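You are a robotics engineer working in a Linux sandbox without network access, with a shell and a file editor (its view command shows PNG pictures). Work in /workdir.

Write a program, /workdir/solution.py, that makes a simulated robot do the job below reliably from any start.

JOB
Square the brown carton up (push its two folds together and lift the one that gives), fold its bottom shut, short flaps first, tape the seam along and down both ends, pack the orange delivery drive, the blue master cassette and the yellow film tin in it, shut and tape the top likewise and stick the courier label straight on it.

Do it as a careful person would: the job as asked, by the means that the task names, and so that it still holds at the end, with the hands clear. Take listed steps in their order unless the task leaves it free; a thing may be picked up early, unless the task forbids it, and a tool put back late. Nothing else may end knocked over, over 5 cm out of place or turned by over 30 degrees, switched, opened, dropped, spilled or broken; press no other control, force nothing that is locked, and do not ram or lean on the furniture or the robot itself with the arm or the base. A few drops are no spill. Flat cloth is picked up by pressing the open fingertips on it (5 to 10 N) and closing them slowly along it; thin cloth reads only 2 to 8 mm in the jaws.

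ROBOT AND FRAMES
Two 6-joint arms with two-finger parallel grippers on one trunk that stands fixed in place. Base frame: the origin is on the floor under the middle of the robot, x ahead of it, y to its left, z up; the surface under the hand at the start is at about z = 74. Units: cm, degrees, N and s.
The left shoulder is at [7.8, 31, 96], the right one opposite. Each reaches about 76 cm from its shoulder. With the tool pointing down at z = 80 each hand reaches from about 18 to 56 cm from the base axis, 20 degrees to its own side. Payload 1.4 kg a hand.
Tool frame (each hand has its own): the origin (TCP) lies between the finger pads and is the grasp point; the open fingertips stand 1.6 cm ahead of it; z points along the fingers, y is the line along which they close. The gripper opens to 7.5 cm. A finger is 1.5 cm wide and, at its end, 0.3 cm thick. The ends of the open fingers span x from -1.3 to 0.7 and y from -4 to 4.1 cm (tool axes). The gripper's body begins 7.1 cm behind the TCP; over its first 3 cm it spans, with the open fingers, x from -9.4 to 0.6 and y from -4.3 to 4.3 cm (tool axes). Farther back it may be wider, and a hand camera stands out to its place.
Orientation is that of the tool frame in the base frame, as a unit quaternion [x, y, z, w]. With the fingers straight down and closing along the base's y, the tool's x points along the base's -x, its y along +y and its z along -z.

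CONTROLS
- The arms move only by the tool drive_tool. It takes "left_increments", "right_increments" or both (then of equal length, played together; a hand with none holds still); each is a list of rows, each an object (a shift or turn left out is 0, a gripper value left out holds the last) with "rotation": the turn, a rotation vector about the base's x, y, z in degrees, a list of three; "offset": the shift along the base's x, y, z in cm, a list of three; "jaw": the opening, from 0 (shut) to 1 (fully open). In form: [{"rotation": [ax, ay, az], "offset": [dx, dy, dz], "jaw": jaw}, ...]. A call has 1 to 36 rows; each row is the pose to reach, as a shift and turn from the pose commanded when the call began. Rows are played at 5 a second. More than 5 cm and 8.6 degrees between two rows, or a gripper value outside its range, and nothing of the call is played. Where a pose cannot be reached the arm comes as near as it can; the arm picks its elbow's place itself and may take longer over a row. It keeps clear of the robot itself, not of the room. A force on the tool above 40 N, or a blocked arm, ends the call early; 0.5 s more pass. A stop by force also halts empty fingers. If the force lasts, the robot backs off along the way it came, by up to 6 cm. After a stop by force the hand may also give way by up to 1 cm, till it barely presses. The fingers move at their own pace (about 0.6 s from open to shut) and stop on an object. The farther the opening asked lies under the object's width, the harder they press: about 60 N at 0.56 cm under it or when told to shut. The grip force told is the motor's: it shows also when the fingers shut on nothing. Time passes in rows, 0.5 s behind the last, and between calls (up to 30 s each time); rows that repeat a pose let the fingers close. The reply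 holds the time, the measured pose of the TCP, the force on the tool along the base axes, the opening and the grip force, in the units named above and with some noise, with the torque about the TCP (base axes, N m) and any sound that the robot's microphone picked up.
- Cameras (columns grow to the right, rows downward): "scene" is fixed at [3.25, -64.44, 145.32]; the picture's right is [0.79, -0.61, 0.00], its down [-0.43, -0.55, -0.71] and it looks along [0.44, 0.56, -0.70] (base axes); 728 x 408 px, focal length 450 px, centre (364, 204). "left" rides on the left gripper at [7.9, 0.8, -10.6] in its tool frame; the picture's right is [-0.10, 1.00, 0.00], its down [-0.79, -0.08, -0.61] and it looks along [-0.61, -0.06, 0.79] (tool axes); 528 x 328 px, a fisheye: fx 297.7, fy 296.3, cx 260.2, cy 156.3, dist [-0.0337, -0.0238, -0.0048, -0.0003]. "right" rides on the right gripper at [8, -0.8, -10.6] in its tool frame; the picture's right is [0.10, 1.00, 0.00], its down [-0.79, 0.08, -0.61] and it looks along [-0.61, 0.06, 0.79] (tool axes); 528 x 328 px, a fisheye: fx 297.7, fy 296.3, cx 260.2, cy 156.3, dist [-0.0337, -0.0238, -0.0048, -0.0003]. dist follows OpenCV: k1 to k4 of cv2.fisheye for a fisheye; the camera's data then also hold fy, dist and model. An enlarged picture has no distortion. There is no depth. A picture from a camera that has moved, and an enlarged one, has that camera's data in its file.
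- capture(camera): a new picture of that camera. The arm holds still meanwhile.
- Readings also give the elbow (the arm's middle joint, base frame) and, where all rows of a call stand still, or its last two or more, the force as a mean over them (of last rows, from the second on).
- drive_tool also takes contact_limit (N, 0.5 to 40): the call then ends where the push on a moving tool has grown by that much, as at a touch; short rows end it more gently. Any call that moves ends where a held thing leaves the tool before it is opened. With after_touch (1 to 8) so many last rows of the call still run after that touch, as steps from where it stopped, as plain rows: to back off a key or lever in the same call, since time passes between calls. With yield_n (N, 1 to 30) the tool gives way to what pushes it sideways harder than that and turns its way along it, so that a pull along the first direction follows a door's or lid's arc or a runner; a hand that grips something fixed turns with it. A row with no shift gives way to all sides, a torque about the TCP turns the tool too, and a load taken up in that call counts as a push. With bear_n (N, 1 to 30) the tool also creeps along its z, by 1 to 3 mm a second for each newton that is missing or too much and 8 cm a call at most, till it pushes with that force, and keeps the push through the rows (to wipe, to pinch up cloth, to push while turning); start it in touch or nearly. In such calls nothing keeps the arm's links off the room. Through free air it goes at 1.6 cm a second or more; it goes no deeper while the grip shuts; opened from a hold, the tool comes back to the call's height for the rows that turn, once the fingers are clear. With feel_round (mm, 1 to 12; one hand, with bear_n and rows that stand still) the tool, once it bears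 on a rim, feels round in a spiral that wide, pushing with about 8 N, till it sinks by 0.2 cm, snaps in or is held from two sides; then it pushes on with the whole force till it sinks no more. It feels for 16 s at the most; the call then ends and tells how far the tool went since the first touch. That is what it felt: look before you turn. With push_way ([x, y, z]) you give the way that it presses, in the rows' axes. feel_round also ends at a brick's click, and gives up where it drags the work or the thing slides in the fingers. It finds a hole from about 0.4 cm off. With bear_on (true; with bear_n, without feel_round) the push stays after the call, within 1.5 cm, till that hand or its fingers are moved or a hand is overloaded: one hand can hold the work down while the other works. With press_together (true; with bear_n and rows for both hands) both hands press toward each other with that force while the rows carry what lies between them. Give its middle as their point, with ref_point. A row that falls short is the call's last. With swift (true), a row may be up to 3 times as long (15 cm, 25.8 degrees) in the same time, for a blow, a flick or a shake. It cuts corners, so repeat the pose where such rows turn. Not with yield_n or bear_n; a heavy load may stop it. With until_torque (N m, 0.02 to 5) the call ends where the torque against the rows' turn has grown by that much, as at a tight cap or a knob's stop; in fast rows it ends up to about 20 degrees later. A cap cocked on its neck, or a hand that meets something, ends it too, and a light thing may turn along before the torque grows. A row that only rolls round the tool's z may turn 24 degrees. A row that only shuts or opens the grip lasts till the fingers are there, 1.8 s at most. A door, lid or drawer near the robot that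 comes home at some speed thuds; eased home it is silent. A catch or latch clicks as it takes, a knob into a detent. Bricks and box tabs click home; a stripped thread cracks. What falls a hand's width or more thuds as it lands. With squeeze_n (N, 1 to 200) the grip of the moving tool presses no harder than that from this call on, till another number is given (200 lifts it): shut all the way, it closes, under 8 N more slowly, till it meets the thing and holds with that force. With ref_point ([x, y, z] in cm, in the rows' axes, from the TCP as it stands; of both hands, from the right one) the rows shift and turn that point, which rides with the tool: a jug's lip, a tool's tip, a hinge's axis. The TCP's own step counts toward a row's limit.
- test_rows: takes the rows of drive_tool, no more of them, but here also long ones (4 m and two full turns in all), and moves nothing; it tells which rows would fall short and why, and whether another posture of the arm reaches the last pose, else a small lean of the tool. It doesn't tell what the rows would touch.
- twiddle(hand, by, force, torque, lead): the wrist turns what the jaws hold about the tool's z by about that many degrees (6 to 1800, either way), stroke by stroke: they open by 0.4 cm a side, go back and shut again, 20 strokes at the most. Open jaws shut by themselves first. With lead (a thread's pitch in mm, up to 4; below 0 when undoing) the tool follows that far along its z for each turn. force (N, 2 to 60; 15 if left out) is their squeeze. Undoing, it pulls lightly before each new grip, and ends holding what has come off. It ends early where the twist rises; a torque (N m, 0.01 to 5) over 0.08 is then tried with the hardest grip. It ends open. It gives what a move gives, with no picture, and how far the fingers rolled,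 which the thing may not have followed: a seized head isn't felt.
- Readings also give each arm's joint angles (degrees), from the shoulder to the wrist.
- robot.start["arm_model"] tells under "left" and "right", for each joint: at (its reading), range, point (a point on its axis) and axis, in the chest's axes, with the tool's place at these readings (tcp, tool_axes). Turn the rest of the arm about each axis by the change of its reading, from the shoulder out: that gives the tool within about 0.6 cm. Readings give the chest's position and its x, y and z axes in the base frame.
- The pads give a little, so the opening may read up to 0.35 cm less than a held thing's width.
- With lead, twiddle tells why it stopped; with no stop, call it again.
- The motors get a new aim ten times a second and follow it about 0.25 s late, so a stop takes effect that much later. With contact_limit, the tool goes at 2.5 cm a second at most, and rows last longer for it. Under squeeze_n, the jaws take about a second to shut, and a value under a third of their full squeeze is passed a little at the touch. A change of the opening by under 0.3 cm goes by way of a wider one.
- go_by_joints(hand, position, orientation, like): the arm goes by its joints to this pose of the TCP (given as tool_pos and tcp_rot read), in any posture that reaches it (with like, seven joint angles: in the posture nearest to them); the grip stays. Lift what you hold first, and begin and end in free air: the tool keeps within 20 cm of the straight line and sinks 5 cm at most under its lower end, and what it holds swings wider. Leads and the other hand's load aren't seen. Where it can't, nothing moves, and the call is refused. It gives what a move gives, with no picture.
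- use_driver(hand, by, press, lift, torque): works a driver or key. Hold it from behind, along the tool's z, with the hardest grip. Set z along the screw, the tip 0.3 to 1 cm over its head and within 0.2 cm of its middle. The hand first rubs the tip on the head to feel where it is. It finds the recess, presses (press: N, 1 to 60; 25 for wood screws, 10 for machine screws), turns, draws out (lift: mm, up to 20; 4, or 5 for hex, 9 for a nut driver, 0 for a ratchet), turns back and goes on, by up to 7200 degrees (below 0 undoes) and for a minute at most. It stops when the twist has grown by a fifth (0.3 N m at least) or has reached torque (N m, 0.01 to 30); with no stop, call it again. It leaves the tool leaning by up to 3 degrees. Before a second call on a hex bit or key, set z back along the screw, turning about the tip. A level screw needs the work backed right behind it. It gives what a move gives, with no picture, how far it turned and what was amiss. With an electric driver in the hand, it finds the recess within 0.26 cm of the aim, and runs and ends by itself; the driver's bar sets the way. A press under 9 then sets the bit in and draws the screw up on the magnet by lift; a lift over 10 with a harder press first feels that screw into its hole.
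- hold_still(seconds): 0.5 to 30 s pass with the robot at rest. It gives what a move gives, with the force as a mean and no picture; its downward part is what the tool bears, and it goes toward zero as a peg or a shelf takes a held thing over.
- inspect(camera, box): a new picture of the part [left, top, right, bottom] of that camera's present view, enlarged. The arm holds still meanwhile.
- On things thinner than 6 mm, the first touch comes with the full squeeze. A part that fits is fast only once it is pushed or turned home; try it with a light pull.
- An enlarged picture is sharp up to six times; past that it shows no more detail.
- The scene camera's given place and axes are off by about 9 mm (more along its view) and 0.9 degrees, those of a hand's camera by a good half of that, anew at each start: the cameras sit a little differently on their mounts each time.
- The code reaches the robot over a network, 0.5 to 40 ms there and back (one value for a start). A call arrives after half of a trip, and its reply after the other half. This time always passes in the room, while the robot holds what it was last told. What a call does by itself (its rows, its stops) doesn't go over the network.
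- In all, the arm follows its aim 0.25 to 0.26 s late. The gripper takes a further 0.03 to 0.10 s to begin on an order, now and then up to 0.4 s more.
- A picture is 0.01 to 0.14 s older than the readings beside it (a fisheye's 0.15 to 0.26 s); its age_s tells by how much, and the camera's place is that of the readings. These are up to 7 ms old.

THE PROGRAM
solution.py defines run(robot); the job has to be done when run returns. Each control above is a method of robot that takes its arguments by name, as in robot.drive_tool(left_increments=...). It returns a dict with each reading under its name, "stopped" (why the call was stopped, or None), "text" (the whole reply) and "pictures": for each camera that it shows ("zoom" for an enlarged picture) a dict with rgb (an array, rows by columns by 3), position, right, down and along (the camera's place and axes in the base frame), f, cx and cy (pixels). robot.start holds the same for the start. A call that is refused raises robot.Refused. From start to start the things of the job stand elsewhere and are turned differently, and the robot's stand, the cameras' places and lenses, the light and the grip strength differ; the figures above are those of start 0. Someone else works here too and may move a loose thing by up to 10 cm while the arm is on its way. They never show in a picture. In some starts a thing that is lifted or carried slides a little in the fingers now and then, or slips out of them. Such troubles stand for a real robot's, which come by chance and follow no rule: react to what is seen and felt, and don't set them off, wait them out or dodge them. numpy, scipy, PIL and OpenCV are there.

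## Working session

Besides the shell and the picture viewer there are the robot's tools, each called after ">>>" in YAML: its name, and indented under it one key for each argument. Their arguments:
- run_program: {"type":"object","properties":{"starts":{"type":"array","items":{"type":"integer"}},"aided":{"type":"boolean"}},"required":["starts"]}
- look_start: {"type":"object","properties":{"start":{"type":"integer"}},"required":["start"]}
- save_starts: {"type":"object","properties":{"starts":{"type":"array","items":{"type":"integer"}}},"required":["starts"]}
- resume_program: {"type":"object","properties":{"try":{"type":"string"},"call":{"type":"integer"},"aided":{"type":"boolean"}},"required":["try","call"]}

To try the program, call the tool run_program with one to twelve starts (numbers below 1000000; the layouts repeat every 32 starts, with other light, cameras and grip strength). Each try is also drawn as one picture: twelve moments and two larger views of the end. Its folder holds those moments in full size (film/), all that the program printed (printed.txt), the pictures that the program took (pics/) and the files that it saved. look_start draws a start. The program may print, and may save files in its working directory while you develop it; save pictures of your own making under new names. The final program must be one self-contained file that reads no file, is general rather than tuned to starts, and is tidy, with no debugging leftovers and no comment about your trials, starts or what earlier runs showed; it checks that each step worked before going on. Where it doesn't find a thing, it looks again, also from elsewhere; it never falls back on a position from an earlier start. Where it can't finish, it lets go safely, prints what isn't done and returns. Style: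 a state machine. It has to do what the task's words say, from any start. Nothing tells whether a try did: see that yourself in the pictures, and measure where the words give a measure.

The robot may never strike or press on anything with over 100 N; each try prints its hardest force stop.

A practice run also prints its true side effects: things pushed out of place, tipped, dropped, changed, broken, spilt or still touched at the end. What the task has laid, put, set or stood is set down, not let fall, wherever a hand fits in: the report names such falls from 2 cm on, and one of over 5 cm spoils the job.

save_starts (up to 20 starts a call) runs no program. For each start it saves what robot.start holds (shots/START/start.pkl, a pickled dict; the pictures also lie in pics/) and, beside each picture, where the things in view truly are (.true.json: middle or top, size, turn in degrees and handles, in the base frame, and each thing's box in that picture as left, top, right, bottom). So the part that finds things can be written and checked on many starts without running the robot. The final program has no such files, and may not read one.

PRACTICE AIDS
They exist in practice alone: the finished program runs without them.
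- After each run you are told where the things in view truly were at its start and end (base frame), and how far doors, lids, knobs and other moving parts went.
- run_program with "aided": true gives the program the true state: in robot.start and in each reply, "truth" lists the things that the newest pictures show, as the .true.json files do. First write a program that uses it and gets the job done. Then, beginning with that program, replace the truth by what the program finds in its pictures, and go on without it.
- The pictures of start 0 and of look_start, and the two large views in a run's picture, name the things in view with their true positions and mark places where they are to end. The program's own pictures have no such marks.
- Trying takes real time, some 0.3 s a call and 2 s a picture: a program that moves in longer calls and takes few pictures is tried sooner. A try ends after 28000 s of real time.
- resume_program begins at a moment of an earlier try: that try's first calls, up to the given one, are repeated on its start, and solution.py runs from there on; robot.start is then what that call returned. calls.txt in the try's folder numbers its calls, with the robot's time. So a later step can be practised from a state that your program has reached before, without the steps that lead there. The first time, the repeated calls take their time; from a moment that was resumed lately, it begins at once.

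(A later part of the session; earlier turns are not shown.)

```bash
cd /workdir && sed -n 330,600p src/f_job.py; cat exp/a1.py; cat tools/play.py tmp/t.py
```

```text
        """Fold both long flaps down and leave the left hand's open fingers across the seam."""
        carton, arms = self.carton, self.arms
        self.swing(self.tape_place)
        lid = self.facing(0, carton.lid)

        def plan(hand, pitch, tilt, x):
            def on(angle, gap=0.0):
                c, s, _ = spoke(angle)
                normal = vec(0, c, s)
                at = vec(x, 6.67 - 5.4 * s, 5.4 * c - 0.18) + (0.4 + gap) * normal
                return {hand: mirrored(at, pitch, tilt - angle * 20 / 90, -min(0.3 * angle, 7.5) * normal)[hand]}
            return within(lid, on(0, 2.5), *(on(angle) for angle in (0, 10, 25, 40, 55, 70, 80, 90)))

        steps = self.pilot.pair(plan, self.pilot.solids(carton), pitch=(15, 25, 35, 45, 55), tilt=(48,), x=(0, -2, -4))
        self.pilot.go(steps[0], dict.fromkeys(HANDS, 0))
        arms.move(*steps[1:], speed=4)
        if any((lid.inv() @ arms.tip(hand))[2] > 1.8 for hand in HANDS):
            raise Trouble("the long flaps did not go down")
        carton.upper = (90, 90)

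        def spread(y, z, press=0.0):
            return {"left": finger("left", (-5, y, z), 25, 0, -press * Z)}

        keep = finger("right", lid.inv() @ arms.tip("right"), 10, 52, -8.5 * Z)
        arms.move(*within(lid, {"left": finger("left", (-2, 4.3, 7.5), 35, 20), "right": keep}))
        arms.move(*within(lid, spread(1.8, 6.5)), jaws={"left": 3.6})
        arms.move(*within(lid, spread(1.5, 4), spread(0.4, 2.5, 5), spread(0, 0.5, 8), spread(0, 0.5, 22)), speed=4)
        arms.move(*within(lid, {"right": finger("right", (0, -10, 6), 10, 52)}))
        return self.take_gun

    # ---- taping

    def slide_gun(self, goal):
        """Slide the gun round over the table by its handle."""
        gun, arms = self.gun, self.arms
        way = [gun.frame.toward(goal, share) @ Gun.SLIDING_HOLD for share in np.linspace(0, 1, 6)]
        self.grasp_gun(way[0])
        arms.move(*({"right": Pose(pose.p, pose.R, 3 * Z, Gun.SLIDING_HOLD.inv() @ Gun.MIDDLE)} for pose in way), {"right": way[-1]})
        arms.move(jaws={"right": 5})
        arms.move({"right": way[-1].shifted(7 * Z)})
        gun.values[:] = *goal.p[:2], heading(goal.R[:, 0])
        self.eyes.locate(gun, ["right"])

    def grasp_gun(self, hold):
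        self.pilot.go({"right": hold.shifted(7 * Z)}, {"right": 5})
        self.arms.move({"right": hold}, speed=8)
        self.arms.move(jaws={"right": 0})
        if not 1.7 < self.arms.width("right") < 2.7:
            raise Trouble("the tape gun's handle is not in the fingers")

    def take_gun(self):
        """Take the gun with the camera on the roller's side, turning it on the table first if the wrist needs that."""
        gun, arms, pilot = self.gun, self.arms, self.pilot
        self.eyes.locate(gun, ["right"])

        def plan(yaw, nearer):
            hold = level(gun.values[0] - nearer, gun.values[1], yaw) @ Gun.TAPING_HOLD
            return [{"right": hold}, {"right": hold.shifted(7 * Z)}]

        if pilot.choose(plan, yaw=[gun.values[2]], nearer=[0])[1] < 0:
            choice, _ = pilot.choose(plan, yaw=range(30, 75, 10), nearer=(0, 2, 4, 6, 8))
            self.slide_gun(level(gun.values[0] - choice["nearer"], gun.values[1], choice["yaw"]))
        hold = gun.frame @ Gun.TAPING_HOLD
        self.grasp_gun(hold)
        to_tool = Gun.TAPING_HOLD.inv()
        arms.load["right"] = (Gun.WEIGHT, to_tool @ Gun.MIDDLE)
        pilot.things.remove(gun)
        pilot.cargo["right"] = np.column_stack([to_tool @ [(0, 0, 2.9), Gun.ROLLER, (-17.5, -2.5, 2.9)], (6.0, 3.0, 2.0)])
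        arms.move({"right": hold.shifted(Z)}, {"right": hold.shifted(9 * Z)}, speed=8)
        return self.tape

    def roll(self, lid, x, z, lean, push=NOTHING, slack=0.7):
        """Take the roller to a place on the seam, trimming the force on the axes that it is free to move along."""
        arms, free = self.arms, push == 0
        limit = vec(3.0, 1.0 if push.any() else 2.0, 3.0)
        for _ in range(4):
            (step,) = within(lid, rolling(x, z, lean, push + self.trim * free))
            arms.move(step, speed=5, spin=25)
            point = step["right"].point
            miss = ((x, 0, z) - lid.inv() @ (arms.pose("right") @ point)) * free
            give = arms.model["right"].give(arms.joints("right"), point) @ lid.R
            compliance = np.radians(give.T @ (give * ArmModel.STIFFNESS[:, None]))
            self.trim = np.clip((self.trim + np.linalg.solve(compliance, miss)) * free, -limit, limit)
            if np.abs(miss[::2] if push.any() else miss).max() < slack:
                break
        if np.abs(miss[::2]).max() > slack + 1.5:
            raise Trouble("the tape gun is held up")

    def tape(self):
        """Roll tape up the far end, along the seam and down the near end, and tip the gun to cut it."""
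        carton, arms, pilot = self.carton, self.arms, self.pilot
        lid, end = self.facing(0, carton.lid), 11.6
        self.trim = NOTHING
        pilot.go(within(lid, rolling(end + 2.9, -4.6, 5))[0])
        self.roll(lid, end + 1.9, -4.6, 5, slack=0.35)
        for z, push in ((-4.6, 1), (-4.6, 3.5), (-3.2, 3.5), (-1.8, 3.5), (-0.4, 3.5), (0.2, 1.2)):
            self.roll(lid, end, z, 5, -push * X)
        self.roll(lid, end - 1.0, 1.9, 7)
        self.roll(lid, 9.3, 1.9, 7, slack=0.5)
        self.roll(lid, 9.3, 1.4, 8, -3 * Z)
        for x in (9, 7, 5):
            self.roll(lid, x, 1.4, 10, -7 * Z)

        def aside(yaw, pitch):
            return within(lid, {"left": finger("left", (0, 17, 7), pitch, 0, yaw=yaw)})

        arms.move(*within(lid, *({"left": finger("left", at, 25)} for at in ((-5, 0, 0.5), (-5.5, 2, 6)))), speed=8)
        arms.move(*pilot.steps(aside, pilot.solids(), yaw=(-30, -15, 0), pitch=(35, 45)))
        for x, lean in ((3, 14), (1, 18), (-1, 23), (-3, 28), (-5, 34), (-7, 42), (-9, 50)):
            self.roll(lid, x, 1.6, lean, -6.5 * Z)
        ahead = [rolling(-9, 1.3, 48), rolling(-end, -1, 56), rolling(-end, -5, 30)]

        def steady(x, yaw, pitch, roll):
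            return within(lid, *({"left": finger("left", (x, y, z), pitch, 0, -press * Z, yaw, roll), **step}
                                 for step in [{}] + ahead for y, z, press in ((4, 5, 0), (2, 0.4, 0), (2, 0.4, 18))))

        steadying = pilot.steps(steady, x=(1, 3, -1, 5), yaw=(-40, -25, -10, -55), pitch=(35, 45), roll=(0, 30, 60))[:3]
        arms.move(*steadying, speed=10, jaws={"left": 0})
        self.roll(lid, -10, 1.8, 54, -Z, 1.5)
        self.roll(lid, -end - 1.4, 1.3, 56, slack=1.0)
        for z in (-1.0, -2.5):
            self.trim = NOTHING
            self.roll(lid, -end - 1.6, -1.0, 56, slack=0.5 if z > -2 else 3.0)
            self.roll(lid, -end - 1.4, z, 56, slack=0.5)
            for push in (2, 4):
                self.roll(lid, -end - 0.5, z, 56, push * X, 2.0)
        for z in (-3.5, -4.5, -5.5):
            self.roll(lid, -end - 0.5, z, 56, 4 * X, 2.0)
        for lean in (48, 42, 37, 32):
            self.roll(lid, -end - 0.5, -5.4, lean, 3 * X, 3.0)
            if "snap" in arms.heard[-1]:
                break
        arms.move(*within(lid, rolling(-end - 4.5, -4, 35)), speed=6)
        arms.move(*steadying[::-1], speed=10)
        return self.lay_gun_down

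    def lay_gun_down(self):
        gun, arms, pilot = self.gun, self.arms, self.pilot
        hold = gun.frame @ Gun.TAPING_HOLD
        pilot.park("left")
        pilot.go({"right": hold.shifted(7 * Z)})
        arms.move({"right": hold}, speed=6)
        arms.load["right"], pilot.cargo["right"] = (0.0, NOTHING), np.empty((0, 4))
        arms.move({"right": hold})
        arms.move(jaws={"right": 5})
        pilot.things.append(gun)
        arms.move({"right": hold.shifted(7 * Z)})
        self.eyes.locate(self.carton)
        return self.take_label if self.carton.floored else self.turn_over

    # ---- turning over and packing

    def turn_over(self):
        """Lift the carton by the long flaps that it stands on, so that it swings round, and set it on its bottom."""
        carton, arms = self.carton, self.arms
        begin, others = self.facing(0), self.pilot.solids(carton)
        swept = slab(range(0, 19, 2), (-8, 0, 8), [5])
        frame = max((level(*begin.p[:2], yaw) for yaw in (0, -10, -20, -30)), key=lambda f: min(others.distance(f @ swept).min(), 0))

        def plan(hand, pitch, tilt):
            def at(x, z, push=4.0, gap=0.0):
                return {hand: mirrored(vec(x, 7.1 + gap, z), pitch, tilt, -push * Y)[hand]}

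            return (within(begin, at(-2, 3.8, 0, 3), at(-2, 3.8, 0), at(-2, 3.8)) +
                    within(frame, at(-2, 3.8), at(-1, 7), at(0, 10.5), at(-2, 13), at(-2, 16), at(0, 19), at(2, 19), at(2, 12.7),
                           at(2, 12.7, 0), at(2, 13, 0, 3.5)))

        steps = self.pilot.pair(plan, others, pitch=(15, 25, 35, 45, 55), tilt=(60, 55, 50))
        self.pilot.go(steps[0], dict.fromkeys(HANDS, 0))
        arms.move(*steps[1:], speed=5)
        carton.floored, carton.upper = True, (0, 0)
        self.eyes.locate(carton)
        return self.pack

    def lowering(self, item, frame):
        """Steps that take an item into the carton, the hand leaning to keep its camera over the flaps."""
        back = 180 if item.place > 0 else 0
        x = math.copysign(max(abs(item.place), 2.5), item.place)
        return within(frame, *({"left": finger("left", (x, 0, z), -12 if item.layer else -17, yaw=back)}
                               for z in (19.5, 6 + item.layer, 1.1 + item.layer)))

    def pack(self):
        """Put the next item into the carton."""
        carton, arms, pilot, item = self.carton, self.arms, self.pilot, self.unpacked[0]
        self.swing(self.pack_place, (3.0, 10.0))
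        pilot.park("right")
        self.eyes.locate(item, ["left"])
        self.make_handy(item, [carton.frame @ slab((-10.5, 10.5), (-7, 7), (0, 9))])
        frame = self.facing(heading(self.pack_place.R[:, 0]))
        over, low, down = self.lowering(item, frame)
        offset = max(2.5 - abs(item.place), 0)

        def plan(yaw, lean):
            return within(item.frame @ Pose(R=turn(Z, yaw)), *({"left": finger("left", (-offset, 0, z), -lean)} for z in (5, 0.45)))

        above, grasp = pilot.steps(plan, pilot.solids(item), None, OPENING, yaw=range(0, 360, 45 if item.round else 180),
                                   lean=np.arange(12 if item.layer else 17, -4, -2.5))
        pilot.go(above, {"left": OPENING})
        arms.move(grasp, speed=6)
        arms.move(jaws={"left": 0}, squeeze_n=30)
        arms.move(above, speed=8)
        if abs(arms.width("left") - item.width) > 0.7:
            raise Trouble(f"the {item.name} is not in the fingers")
        pilot.things.remove(item)
        pilot.cargo["left"] = np.array([(x - offset, 0, 1.0, 2.5) for x in (3 - item.length / 2, item.length / 2 - 3)])
        pilot.go(over)
        arms.move(low, speed=10)
        arms.move(down, speed=4)
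        arms.move(jaws={"left": item.width + 1.0}, squeeze_n=200)
        pilot.cargo["left"] = np.empty((0, 4))
        arms.move(low, over, speed=10)
        self.unpacked.remove(item)
        self.eyes.locate(carton)
        return self.pack if self.unpacked else self.short_flaps

    # ---- label, and tidying up

    def take_label(self):
        arms, pilot = self.arms, self.pilot
        self.eyes.locate(self.feeder, ["left"])

        def plan(pitch, tilt):
            return within(self.feeder.frame, *({"left": finger("left", (x, 0, z), pitch, tilt, roll=-90)}
                                               for x, z in ((-8, 8), (-3.8, 7.5), (-6.8, 9), (-11, 14))))

        choice, _ = pilot.choose(plan, pilot.solids(self.feeder), None, 3.4, pitch=(65, 60, 55), tilt=(10, 20, 30, 40, 0))
        before, edge, *away = plan(**choice)
        self.label_tilt = choice["tilt"]
        pilot.go(before, {"left": 3.4})
        arms.move(edge, speed=5)
        arms.move(jaws={"left": 0})
        arms.move(*away, speed=4)
        pilot.cargo["left"] = np.array([(0, 0, z, 4.0) for z in (4, 8)])
        return self.stick_label

    def stick_label(self):
        arms, pilot = self.arms, self.pilot
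        lid = self.facing(0, self.carton.lid)

        def left(x, z, pitch=64):
            return {"left": lid @ finger("left", (x, 0, z), pitch, self.label_tilt, roll=-90)}

        def right(x, z, press=0.0):
            return {"right": lid @ finger("right", (x, 0, z), 35, 0, -press * Z, yaw=65)}

        pilot.go(left(-2, 8))
        arms.move(left(-2, 4.5), left(-3.1, 1.6), speed=3)
        pilot.cargo["left"] = np.empty((0, 4))
        pilot.go(right(4, 4), {"right": 0})
        arms.move(right(4, 0.3), right(4, 0.3, 8), speed=5)
        arms.move(left(-3.1, 1.8), jaws={"left": 1.1}, dwell=3)
        arms.move(left(-5.4, 2.2), left(-8, 2.5), left(-10, 5), speed=4)
        pilot.park("left")
        arms.move(right(4, 0.3), right(4, 3), right(-3, 3), right(-3, 0.3), right(-3, 0.3, 8), right(-3, 0.3), right(-3, 5), speed=8)
        self.eyes.locate(self.carton)
        return self.tidy

    def tidy(self):
        """Slide the gun back to where it lay and take the hands away."""
        self.eyes.locate(self.gun, ["right"])
        if (self.gun.frame.gap(self.gun_home) > (2.5, 12)).any():
            self.slide_gun(self.gun_home)
        self.pilot.park()
        return None
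import json
def aided(s):
    job=Job(s); E=job.eyes
    c=s.rec[0]['reply']['truth']; c=[t for t in c if t['name']=='yellow film tin'][0]['centre']
    def tin(n):
        for cam in ('scene','left','right'):
            for t in json.load(open('/workdir/shots/%s/pics/000_%s.true.json'%(n,cam)))['things']:
                if t['name']=='yellow film tin': return t['centre']
    L=json.load(open('/workdir/tools/layouts.json')); lay=L[min(L,key=lambda n:np.linalg.norm(np.subtract(tin(n),c)))]
    def measure(thing,hands=()):
        for h in hands: s.capture(camera=h)
        thing.values=true_values(s.T,s.fresh,thing)
    def survey(*a):
        job.gun.values=vec(*lay['gun'])+(3.4,1,0); f=lay['feeder']; job.feeder.values=vec(*(vec(*f[:2],0)-3.3*spoke(f[2]+90))[:2],f[2]+90)
        for t in [job.carton]+job.items: measure(t)
        E.locate(job.gun,['right']); E.front=lay['table'][0]
    sh=s.T.get('yellow t-shirt',{}).get('centre',[lay['table'][0]+26,56.3])
    def bare(p): return np.min([p[...,0]-lay['table'][0],lay['table'][0]+41-p[...,0],np.maximum(sh[1]-10-p[...,1],sh[0]-14-p[...,0])],0)
    E.measure,E.survey,E.bare_table=measure,survey,bare
    return job
def main(s):
    job=aided(s); trace_moves(job,OPT.get('t','').split(','))
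    _d=job.drag
    def drag(item,way):
        _d(item,way); t=s.T[TRUE_NAME[item.name]]
        log('  drag',item.name,[f1(w[:2],0) for w in way],'->',f1(t['centre'][:2]),t['yaw'])
    job.drag=drag
    def until(job,name):
        if name=='plan': log('  flat',f1(job.flat_place.p[:2]),'tape',f1(job.tape_place.p[:2]),'%.0f'%heading(job.tape_place.R[:,0]),'pack',f1(job.pack_place.p[:2]),'%.0f'%heading(job.pack_place.R[:,0]))
        if name=='pack':
            B,_=true_box(s.T,s.fresh); log('  ',[f1(B.inv()@s.T[TRUE_NAME[t.name]]['centre'])+' t%.0f'%s.T[TRUE_NAME[t.name]]['tilt'] for t in job.items if t not in job.unpacked])
        if name in OPT.get('v','').split(','): snap(s,true_box(s.T)[0].p,18)
        return name==OPT.get('u')
    drive(job,getattr(job,OPT.get('s') or restore(job,s.saved)) if s.saved else job.survey,until)
exec(open('/workdir/tools/lib.py').read())
class Play:
    """A recorded run: views by call number."""
    def __init__(s,run,st):
        s.key=(run,st); s.rec=load_rec(s.key); s.start=dict(s.rec[0]['reply']); d=rundir(s.key)
        s.start['pictures']={c:dict(p,rgb=cv2.imread(next(f for f in (d+'/my/000_%s.png'%c,'/workdir/shots/%d/pics/000_%s.png'%(st,c)) if os.path.exists(f)))[:,:,::-1].copy()) for c,p in s.start['pictures'].items()}
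        s.job=Job(s); s.E=s.job.eyes; s.A=s.job.arms; s.first=[s.E.view(c,p) for c,p in s.start['pictures'].items()]
        s.shots=[k for k,r in s.rec.items() if r['name'] in('capture','inspect')]; s.at=0
    def view(s,k):
        s.A.reading=next(s.rec[j]['reply'] for j in range(k,-1,-1) if j in s.rec and 'left_tool_pos' in s.rec[j]['reply'])
        return s.E.view(s.rec[k]['args']['camera'],load_pic(s.key,k,s.rec))
    def truth(s,thing,k=9999):
        T=truth_upto(s.rec,k); T['label0']=next(truth_of(r)['courier label'] for r in s.rec.values() if 'courier label' in truth_of(r))
        return true_values(T,set(truth_of(s.rec[k])) if k in s.rec else T,thing)
    def state(s,k):
        s.exact=True; return restore(s.job,next(s.rec[j]['state'] for j in range(k,-1,-1) if j in s.rec and 'state' in s.rec[j]))
    def feed(s):
        def look(cams):
            out=[s.view(k) for k in s.shots[s.at:s.at+len(cams)]]; s.at+=len(cams); return out
        s.E.look=look; s.job.pilot.go=lambda *a,**k:None
def show(s,parts,txt='',size=200):
    V=s.view; im=V.rgb[:,:,::-1].copy(); im[V.seen==0]//=2; k=size/im.shape[0]; im=cv2.resize(im,None,fx=k,fy=k,interpolation=cv2.INTER_AREA)
    for (_,ch),col in zip(s.patches,((0,255,0),(255,0,255))):
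        m=cv2.resize(s.silhouette(parts,ch,s.shift)[0],im.shape[1::-1]); cv2.drawContours(im,cv2.findContours(m,cv2.RETR_LIST,cv2.CHAIN_APPROX_NONE)[0],-1,col,1)
    cv2.putText(im,txt,(2,12),0,.45,(0,255,255)); return im
KEEP=[]; _refine=refine
def refine(sightings,shape,*a,**k):
    r=_refine(sightings,shape,*a,**k); KEEP.append((sightings,shape(r[0]),r[1])); return r
exec(open('/workdir/tools/play.py').read())
ims=[]
for st in (0,2,5,8,10,11):
    P=Play(51,st); P.feed(); V=P.E.survey(P.job.carton,[],[]); out=[]
    for t,k in zip(all_things(P.job)[1:],P.shots[P.at:]):
        g=P.E.search(t,V); tr=P.truth(t); t.values=tr.copy(); v=P.view(k); g2=P.E.search(t,[v],t.frame.p); val,sh=P.E.fit(t,[v],g2)
        e=lambda a:f1([*(a-tr)[:2],wrap((a-tr)[2],180 if t in P.job.items else 360)*(t.name!='film tin')])
        out.append('%s %s > %s %.2f'%(t.name.split()[1][:4],e(g),e(val),sh))
        if st in(2,5,8): ims.append(show(KEEP[-1][0][0],KEEP[-1][1],'',280))
    print(st,' | '.join(out))
mont(ims,'tmp/a.png',cols=5)
```

```bash
cd /workdir && cat src/z_dev.py tools/lib.py tools/build.py exp/v1.py tools/last.sh
```

```text
# ---------------- development only ----------------
import pickle, os, time, glob
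np.set_printoptions(precision=2, suppress=True, linewidth=200)
_LOG = None
def log(*a):
    global _LOG
    if _LOG is None: _LOG = open('log.txt', 'a')
    print(*a, file=_LOG, flush=True)

class Spy:
    """Wraps robot: numbers calls, keeps truth, saves everything."""
    def __init__(self, robot, resume=None):
        self._r = robot; self.Refused = robot.Refused; self.start = dict(robot.start); self.n = 0
        self.T = {}; self.rec = []; self.saved = None
        if resume:
            d = glob.glob('/workdir/runs/%03d_start%s' % (resume[0], resume[2]))[0]; self.n = resume[1]
            self.rec = [r for r in pickle.load(open(d + '/rec.pkl', 'rb')) if r['n'] <= self.n]
            if 'arm_model' not in self.start: self.start['arm_model'] = self.rec[0]['reply']['arm_model']
            for r in self.rec:
                self._truth(r['reply'])
            for r in self.rec[::-1]:
                if 'left_tool_pos' in r['reply']:
                    for k, v in r['reply'].items(): self.start.setdefault(k, v)
                    break
            self.saved = next((r['state'] for r in self.rec[::-1] if 'state' in r), None); self.exact = 'state' in self.rec[-1]
        else:
            self.rec.append(dict(n=0, name='start', args={}, reply=self._strip(self.start)))
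        self._truth(self.start)
    def _strip(self, r):
        r = dict(r); r['pictures'] = {c: {k: v for k, v in p.items() if k != 'rgb'} for c, p in r.get('pictures', {}).items()}
        return r
    def _truth(self, r):
        self.fresh = set()
        for t in r.get('truth', []) or []:
            n = t['name'].replace('brown carton ', '').replace('brown ', ''); self.T[n] = t; self.fresh.add(n)
    def __getattr__(self, name):
        f = getattr(self._r, name)
        def call(**k):
            try: r = f(**k)
            except self.Refused as e:
                self.n += 1; log('REFUSED', name, e); raise
            self.n += 1; self._truth(r)
            self.rec.append(dict(n=self.n, name=name, args=k, reply=self._strip(r)))
            for c, p in r.get('pictures', {}).items():
                os.makedirs('my', exist_ok=True); cv2.imwrite('my/%03d_%s.png' % (self.n, k.get('camera', c)), p['rgb'][:, :, ::-1])
            if r.get('stopped'): log('  #%d stopped: %s' % (self.n, r['stopped']))
            for line in r['text'].split('\n'):
                if not line.startswith(('t:', 'left_', 'right_', 'chest', 'taken', 'stops so far')) and 'joints allow' not in line and 'times; it' not in line and line != r.get('stopped'): log('  #%d' % self.n, line[:200])
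            return r
        return call
    def save(self):
        pickle.dump(self.rec, open('rec.pkl', 'wb'))
    def carton(self):
        T = self.T
        def a(n): return ('%d' % T[n]['now'] + ('' if n in self.fresh else '?')) if n in T else '-'
        if 'left wall' not in T: return ''
        try: B, th = true_box(T, self.fresh)
        except Exception: return 'box?'
        return ('box %s y%.0f r%.0f p%.0f th%.0f bot %s top %s' % (','.join('%.1f' % x for x in B.p), heading(B.R[:, 0]) - 90, math.degrees(math.asin(B.R[2, 0])), math.degrees(math.atan2(B.R[2, 1], B.R[2, 2])), th,
            '/'.join(a(w + ' bottom flap') for w in ('left', 'right', 'front', 'back')), '/'.join(a(w + ' top flap') for w in ('left', 'right', 'front', 'back')))).replace('/-', '/0', 2 * ('right top flap' not in T)).replace('/0?', '/0').replace(' 0?', ' 0').replace(' bot 0/0/0/0', '').replace(' top 0/0/0/0', '')

def proj(p,P):
    d=P-p['position']; z=d@p['along']; return p['cx']+p['f']*(d@p['right'])/z, p['cy']+p['f']*(d@p['down'])/z
def snap(s,c,cm=22):
    sc=s.rec[0]['reply']['pictures']['scene']; c=np.array(c,float)
    w=min(203,cm*sc['f']/((c-sc['position'])@sc['along']))
    u,v=proj(sc,c); u=min(max(u,w*1.78),728-w*1.78); v=min(max(v,w),408-w)
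    return s.inspect(camera='scene',box=[int(u-w*1.78),int(v-w),int(u+w*1.78),int(v+w)])

def true_box(T, names=None):
    """Carton frame from truth: x to left wall, y front->back, z to top; origin at centre. Returns pose, shear angle."""
    names = names if names is not None else T
    th = next((T[w]['now'] if w != 'back wall' else 180 - T[w]['now'] for w in ('left wall', 'right wall', 'back wall') if w in names), T['left wall']['now'])
    d = vec(-math.cos(math.radians(th)), math.sin(math.radians(th)), 0); n = vec(d[1], -d[0], 0)
    mid = {'front': -6.5 * d - .175 * Y, 'back': 6.5 * d + .175 * Y, 'left': 10 * X + .175 * n, 'right': -10 * X - .175 * n}
    a, b = [], []
    for k, m in mid.items():
        w = 'carton' if k == 'front' else k + ' wall'
        if w in names: a.append(m); b.append(T[w]['centre'])
        for e, sg in (('top', 1), ('bottom', -1)):
            f = '%s %s flap' % (k, e)
            if f in names: a.append(m + sg * (4.8 if k in ('front', 'back') else 4.45) * Z); b.append(T[f]['pivot'])
    a, b = np.array(a), np.array(b)
    R = Rotation.align_vectors(b - b.mean(0), a - a.mean(0))[0].as_matrix()
    return Pose(b.mean(0) - R @ a.mean(0), R), th


def f1(v, n=1): return ','.join('%.*f' % (n, x) for x in v)
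TRUE_NAME = {'delivery drive': 'orange delivery drive', 'film tin': 'yellow film tin', 'master cassette': 'blue master cassette', 'tape gun': 'red tape gun'}
def true_values(T, fresh, thing, lying=None):
    if thing.name == 'carton':
        try: B, th = true_box(T, fresh); assert len([n for n in fresh if 'flap' in n or 'wall' in n]) > 3
        except Exception: B, th = true_box(T)
        if thing.lying if lying is None else lying: return vec(*(B @ (-6.5 * spoke(180 - th)))[:2], heading(B.R[:, 0]), th)
        return vec(*B.p[:2], heading(B.R[:, 0]), th if B.R[2, 2] > 0 else 180 - th)
    if thing.name == 'label feeder':
        t = T.setdefault('label0', T['courier label']); return vec(*t['centre'][:2], t['yaw'] + 90)
    t = T[TRUE_NAME[thing.name]]; p = np.array(t['centre'], float)
    if thing.name == 'tape gun': p = p + turn(Z, t['yaw']) @ vec(3.4, .85, 0)
    return vec(*p[:2], t.get('yaw', 0))

def status(job, tag=''):
    A = job.arms; s = A.robot; t = '#%d t%.0f %s ' % (s.n, A.reading['t'], tag)
    try: B, th = true_box(s.T, s.fresh)
    except Exception: B = Pose()
    if abs(B.R[2, 2]) > 0.97: B = Pose(B.p + 4.98 * Z, turn(Z, wrap(heading(B.R[:, 0]) - 30, 180) + 30))
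    for h in HANDS:
        gun = A.load[h][0] > 3; pt = Gun.TAPING_HOLD.inv() @ Gun.ROLLER if gun else TIP; p = B.inv() @ (A.pose(h) @ pt)
        if np.linalg.norm(p) < 25: t += '%s[%s] F%s w%.1f| ' % (h[0].upper(), f1(p), f1(B.R.T @ A.push(h, pt), 1 if gun else 0), A.width(h))
        if gun and 'red tape gun' in s.fresh:
            g = s.T['red tape gun']; c = np.array(g['centre']); E = A.pose(h) @ Gun.TAPING_HOLD.inv()
            R = Rotation.align_vectors([unit(c - g['handles'][0])], [E.R @ unit(vec(9.35, 1.75, 0))])[0].as_matrix() @ E.R
            t += 'true %s a%.0f| ' % (f1(B.inv() @ (c + R @ vec(14.1, -5, 0))), heading((-R[2, 0], R[:, 0] @ B.R[:, 0])))
    log(t, s.carton())

def snapshot(job, state):
    A = job.arms; s, r, mv = A.robot, A.reading, A.__dict__.pop('move', None); A.robot = A.reading = None
    def enc(o):
        if isinstance(o, Pose): return ('Pose', o.__dict__)
        if isinstance(o, Thing): return ('Thing', o.name)
        if isinstance(o, dict): return {k: enc(v) for k, v in o.items()}
        if isinstance(o, list): return [enc(v) for v in o]
        return o
    plain = lambda o: {k: enc(v) for k, v in o.__dict__.items() if not isinstance(v, (Arms, Pilot, Eyes)) and k not in ('robot', 'reading', 'model') and not callable(v)}
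    d = dict(state=state, job=plain(job), arms=plain(A), pilot=plain(job.pilot), eyes=plain(job.eyes), bias={h: A.model[h].bias for h in HANDS},
             things={t.name: {k: v for k, v in t.__dict__.items() if k in ('values', 'lying', 'floored', 'upper', 'base')} for t in all_things(job)})
    s.rec[-1]['state'] = pickle.dumps(d); A.robot, A.reading = s, r
    if mv: A.move = mv
def all_things(job): return [v for v in job.__dict__.values() if isinstance(v, Thing)] + job.items
def restore(job, saved):
    d = pickle.loads(saved); names = {t.name: t for t in all_things(job)}
    def dec(o):
        if isinstance(o, tuple) and len(o) == 2 and isinstance(o[0], str): return Pose(**o[1]) if o[0] == 'Pose' else names[o[1]]
        if isinstance(o, dict): return {k: dec(v) for k, v in o.items()}
        if isinstance(o, list): return [dec(v) for v in o]
        return o
    for k, o in (('job', job), ('arms', job.arms), ('pilot', job.pilot), ('eyes', job.eyes)): o.__dict__.update(dec(d[k]))
    for h in HANDS: job.arms.model[h].bias = d['bias'][h]
    for n, v in d['things'].items(): names[n].__dict__.update(v)
    if not job.arms.robot.exact: [job.arms.take_as_read(h) for h in HANDS]
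    return d['state']

def trace_moves(job, states):
    A = job.arms; inner = A.move
    def move(*a, **k):
        import sys; f = sys._getframe(1).f_code.co_name
        for part in ([[x] for x in a] if f + '+' in states and a else [a]):
            try: inner(*part, **k)
            finally:
                if f in states or f + '+' in states: status(job, f[:5])
    A.move = move

def drive(job, state, until=None):
    """Plain loop over the states, without retries."""
    while state:
        t0 = time.process_time(); name = state.__name__; state = state()
        status(job, '== %s cpu%.0f' % (name, time.process_time() - t0)); snapshot(job, state and state.__name__)
        if not REPLICA: job.arms.robot.save()
        if until and until(job, name): break

_choose = Pilot.choose
def _logged_choose(self, plan, *a, **k):
    import sys; choice, room = _choose(self, plan, *a, **k)
    if room < float(OPT.get('room', 0)): log('  ROOM %.1f' % room, plan.__qualname__.replace('.<locals>', '')[4:], {n: v if isinstance(v, str) else np.round(v).tolist() for n, v in choice.items()})
    return choice, room
Pilot.choose = _logged_choose
OPT = {}
import glob as _g
for _f in sorted(_g.glob('/workdir/src/*.py')): exec(compile(open(_f).read(),_f,'exec'))
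import json
def load_start(n):
    d=pickle.load(open(f'/workdir/shots/{n}/start.pkl','rb')); T={}
    for c in ['scene','left','right']:
        for t in json.load(open(f'/workdir/shots/{n}/pics/000_{c}.true.json'))['things']: T[t['name'].replace('brown carton ','').replace('brown ','')]=t
    return d,T
def rundir(n): return glob.glob('/workdir/runs/%03d_start%d'%n if isinstance(n,tuple) else '/workdir/runs/%03d_*'%n)[0]
def load_rec(n): return {r['n']:r for r in pickle.load(open(rundir(n)+'/rec.pkl','rb'))}
def load_pic(n,k,rec=None):
    r=(rec or load_rec(n))[k]; p=dict(next(iter(r['reply']['pictures'].values())))
    p['rgb']=cv2.imread(glob.glob(rundir(n)+'/my/%03d_*.png'%k)[0])[:,:,::-1].copy(); return p
def truth_of(r): return {t['name'].replace('brown carton ','').replace('brown ',''):t for t in r['reply'].get('truth',[])}
_d,_=load_start(0)
MODEL={h:ArmModel(_d['arm_model'][h],Pose(_d['chest position'])) for h in HANDS}
def ortho(V,frame,xr,yr,ppc,grid=1):
    xs=np.arange(xr[0],xr[1],1/ppc); ys=np.arange(yr[0],yr[1],1/ppc)
    g=np.stack([*np.meshgrid(xs,ys),np.zeros((len(ys),len(xs)))],-1)
    im=V.sample(frame@g)[:,:,::-1].copy(); ov=im.copy()
    if grid:
        for x in range(int(math.ceil(xr[0]/grid))*grid,int(xr[1])+1,grid):
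            k=int((x-xr[0])*ppc); cv2.line(ov,(k,0),(k,9999),(0,255,0),1); cv2.putText(im,str(x),(k,10),0,.33,(255,255,0))
        for y in range(int(math.ceil(yr[0]/grid))*grid,int(yr[1])+1,grid):
            k=int((y-yr[0])*ppc); cv2.line(ov,(0,k),(9999,k),(0,255,0),1); cv2.putText(im,str(y),(0,k),0,.33,(255,255,0))
    return cv2.addWeighted(im,.8,ov,.2,0)
import sys; sys.path.insert(0,'/workdir/tools')
from mont import mont
def tool_of(y,h): return Pose(y[h+'_tool_pos'],Rotation.from_quat(y[h+'_tcp_rot']).as_matrix())
TIP=vec(-.3,0,1.6)
def feas(h,P,seed=None,floor=74.5):
    M=MODEL[h]; q,miss=M.solve(P,4.0)
    if miss>0.5: return None,'ik'
    _,pts,_=M.chain(q)
    balls=[(P@vec(8.7,0,-11.6),2.0),(P@vec(-4.4,0,-14),3.2),(P@vec(-4.4,0,-19),3.5),(pts[3],4.5),(pts[4],4)]+[(P@vec(x,y,-8),.5) for x in(1,-10) for y in(-4.5,4.5)]
    for p,r in balls:
        if p[2]-r<floor: return None,'table'
    if body_gap(M,q)<0: return None,'body'
    return q,''

def body_gap(M,q):
    P,pts,_=M.chain(q); g=[]
    for p,r in ((P@vec(8.7,0,-11.6),4.1),(pts[3],7.3),(pts[4],7.3),(P@vec(-4.4,0,-18),5.5),(P@vec(-4.4,0,-8),6.7)):
        g.append(np.hypot(max(p[0]-14.2,0),max(p[2]-84.5,0))-r); g.append(np.linalg.norm(np.r_[(p-pts[0])[:2],max(0,p[2]-96)])-5-r)
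    return min(g)

def ik(h,p,R):
    """vectorised closed form; p (...,3), R (...,3,3) -> joints (...,6), room (deg), W, J4 point"""
    M=MODEL[h]; W=p+R@vec(-4.39,0,-16.62); b=M.points[0]; d=W-b
    q1=np.arctan2(d[...,1],d[...,0]); f=np.stack([np.cos(q1),np.sin(q1),0*q1],-1); l=np.stack([-np.sin(q1),np.cos(q1),0*q1],-1)
    z=R[...,2]; dot=lambda a,b:(a*b).sum(-1)
    q5=np.arcsin(np.clip(-dot(z,l),-1,1)); pit=np.arctan2(-z[...,2],dot(z,f)); e=f*np.cos(pit)[...,None]-Z*np.sin(pit)[...,None]
    x0=-f*np.sin(pit)[...,None]-Z*np.cos(pit)[...,None]; q6=np.arctan2(dot(np.cross(x0,R[...,0]),z),dot(x0,R[...,0]))
    J4=W-7.4*e; r=dot(J4-b,f)-2.0; hh=J4[...,2]-95.99; a,c=26.4,math.hypot(24.5,6); D=np.hypot(r,hh)
    cs=(D*D-a*a-c*c)/(2*a*c); bend=np.arccos(np.clip(cs,-1,1)); q2=np.arctan2(r,hh)-np.arctan2(c*np.sin(bend),a+c*np.cos(bend)); q3=bend+math.atan2(6,24.5)
    q=np.degrees(np.stack([q1,q2,q3,pit-q2-q3+math.pi/2,q5+math.pi/2,q6],-1))
    rooms=np.minimum(q-M.low,M.high-q); rooms[...,2]=np.minimum(rooms[...,2],(a+c-0.5-D)*5)
    return q,rooms,W,J4
def room(h,P):
    q,rooms,W,J4=ik(h,P.p,P.R); b=MODEL[h].points[0]; g=[]
    for p,r in ((P@vec(8.7,0,-11.6),4.1),(J4,7.3),(W,7.3),(P@vec(-4.4,0,-8),6.7)):
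        g.append(np.hypot(max(p[0]-14.2,0),max(p[2]-84.5,0))-r); g.append(np.linalg.norm(np.r_[(p-b)[:2],max(0,p[2]-96)])-5-r)
    v=list(rooms)+[5*min(g)]; k=int(np.argmin(v)); return v[k],'123456B'[k]
def ikf(h,p,R,loads):
    """closed-form joints plus commanded joints under loads [(force,point offset from p)]; rooms of both"""
    M=MODEL[h]; q,rooms,W,J4=ik(h,p,R); a=np.radians(q); f=np.stack([np.cos(a[...,0]),np.sin(a[...,0]),0*a[...,0]],-1); l=np.cross(Z,f)
    S=M.points[0]*vec(1,1,0)+96*Z+2*f; E=S+26.4*(f*np.sin(a[...,1:2])+Z*np.cos(a[...,1:2])); e=(W-J4)/7.4
    ax=[Z+0*f,l,l,l,np.cross(l,e),R[...,2]+0*f]; pt=[S-2*f,S,E,J4,W,W]
    dq=np.stack([sum((np.cross(ax[k],p+o-pt[k])*F).sum(-1) for F,o in loads) for k in range(6)],-1)/M.STIFFNESS
    return q,np.minimum(rooms,np.minimum(q+dq-M.low,M.high-q-dq)),W,dq
def truth_upto(rec,k):
    T={}
    for n in sorted(rec):
        if n<=k: T.update(truth_of(rec[n]))
    return T
def draw(s,parts,txt=''):
    V=s.view; im=V.rgb[:,:,::-1].copy(); m,_=silhouette(V,parts,s.camera(s.shift)); im[V.seen==0]//=2
    cv2.drawContours(im,cv2.findContours(m,cv2.RETR_LIST,cv2.CHAIN_APPROX_NONE)[0],-1,(0,255,0),1); cv2.putText(im,txt,(2,12),0,.45,(0,255,255)); return im
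import sys,glob
# build.py exp/file.py [run call]
src=''.join(open(f).read()+'\n\n' for f in sorted(glob.glob('/workdir/src/*.py')))
OPT={a[1:].split('=')[0]:a.split('=')[1] for a in sys.argv if a[0]=='-'}; sys.argv=[a for a in sys.argv if a[0]!='-']
res=(int(sys.argv[2].split(':')[0]),int(sys.argv[3]),(sys.argv[2]+':*').split(':')[1]) if len(sys.argv)>3 else None
src+='\nREPLICA=False\nRESUME=%r\nOPT=%r\n'%(res,OPT)+open(sys.argv[1]).read()+'''

def run(robot):
    s = Spy(robot, RESUME)
    try: main(s)
    except Exception:
        import traceback, sys; log('!', repr(sys.exc_info()[1]), ['%s:%d' % (f.name, f.lineno) for f in traceback.extract_tb(sys.exc_info()[2])[2:]])
    finally: s.save()
'''
open('/workdir/solution.py','w').write(src); compile(src,'solution.py','exec')
def main(s):
    job=Job(s); E=job.eyes; t=time.process_time()
    V=E.survey(job.carton,[],[]); log('cpu%.0f share %.2f'%(time.process_time()-t,E.share),job.carton.values-true_values(s.T,s.fresh,job.carton),*[job.arms.model[h].bias for h in HANDS])
    for t in all_things(job)[1:]: t.values=true_values(s.T,s.fresh,t)
    for t in all_things(job)[1:]:
        m,r=t.bounds(); E.lookout({'right' if t is job.gun else 'left':m},23+r)
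#!/bin/bash
# last.sh [cols] [scale]: log of the newest run, montage of its pictures
cd /workdir; d=$(ls -d runs/* | tail -1); date +%H:%M; echo $d; cat $d/log.txt
ls $d/my/*.png >/dev/null 2>&1 && python3 tools/mont.py tmp/a.png $d/my/*.png -c ${1:-2} -s ${2:-1}
true
```

```bash
cd /workdir; time python3 tmp/t.py
```

```text
0 gun -0.6,-1.0,-6.0 > 0.0,-1.9,-2.5 0.80 | feed 21.4,44.6,169.0 > 12.4,1.1,86.9 0.09 | driv 1.5,-1.1,0.0 > 0.3,-0.6,-3.2 0.36 | tin 0.8,-1.4,0.0 > 0.1,-0.6,0.0 0.37 | cass 1.0,-1.8,-2.0 > 0.6,-1.1,-2.5 0.99
2 gun 1.6,0.6,-2.0 > 1.6,0.0,0.5 0.78 | feed 17.0,43.8,139.0 > -3.6,11.7,-157.5 0.06 | driv 0.3,0.2,-6.0 > 0.1,0.2,1.5 0.64 | tin 0.3,0.8,0.0 > 0.3,1.1,0.0 0.45 | cass 0.2,0.5,-1.0 > 0.1,0.6,0.6 0.63
5 gun 0.5,-0.4,-7.0 > 0.3,-0.9,-0.8 0.87 | feed 21.4,33.8,129.0 > -2.1,0.1,58.6 0.08 | driv 0.1,-0.4,2.0 > 0.1,0.0,1.1 0.49 | tin 0.2,-0.1,0.0 > 0.1,-0.1,0.0 0.50 | cass 0.0,0.0,-5.0 > -0.1,0.1,-0.1 0.76
8 gun 0.5,-0.3,-5.0 > 0.6,-0.4,-5.3 0.60 | feed 17.0,37.0,-157.0 > -1.6,1.1,177.9 0.23 | driv -0.4,-0.1,1.0 > -0.3,0.9,-0.1 0.27 | tin -0.4,-0.3,-0.0 > -1.2,0.6,-0.0 0.15 | cass -0.9,0.7,-1.0 > -0.3,0.5,0.8 0.77
10 gun -1.3,-0.4,-6.0 > -1.0,-1.2,-7.2 0.52 | feed 26.4,43.4,-166.0 > -10.1,-1.8,79.4 0.13 | driv -0.6,-0.1,-8.0 > -1.1,0.3,5.5 0.19 | tin 62.9,33.8,-0.0 > -1.8,0.3,-0.0 0.12 | cass -0.8,-0.6,-7.0 > 0.1,-0.6,-1.7 0.94
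11 gun 1.2,1.7,-1.0 > 0.9,1.0,-2.3 0.58 | feed 17.2,39.5,122.0 > -0.7,2.6,91.5 0.03 | driv -1.7,1.0,13.0 > -1.2,0.7,2.0 0.67 | tin -2.0,1.7,0.0 > -1.8,1.6,0.0 0.57 | cass -1.2,1.4,0.0 > -1.1,1.4,3.3 0.88
real	1m8.967s
user	1m7.259s
sys	0m1.692s
```

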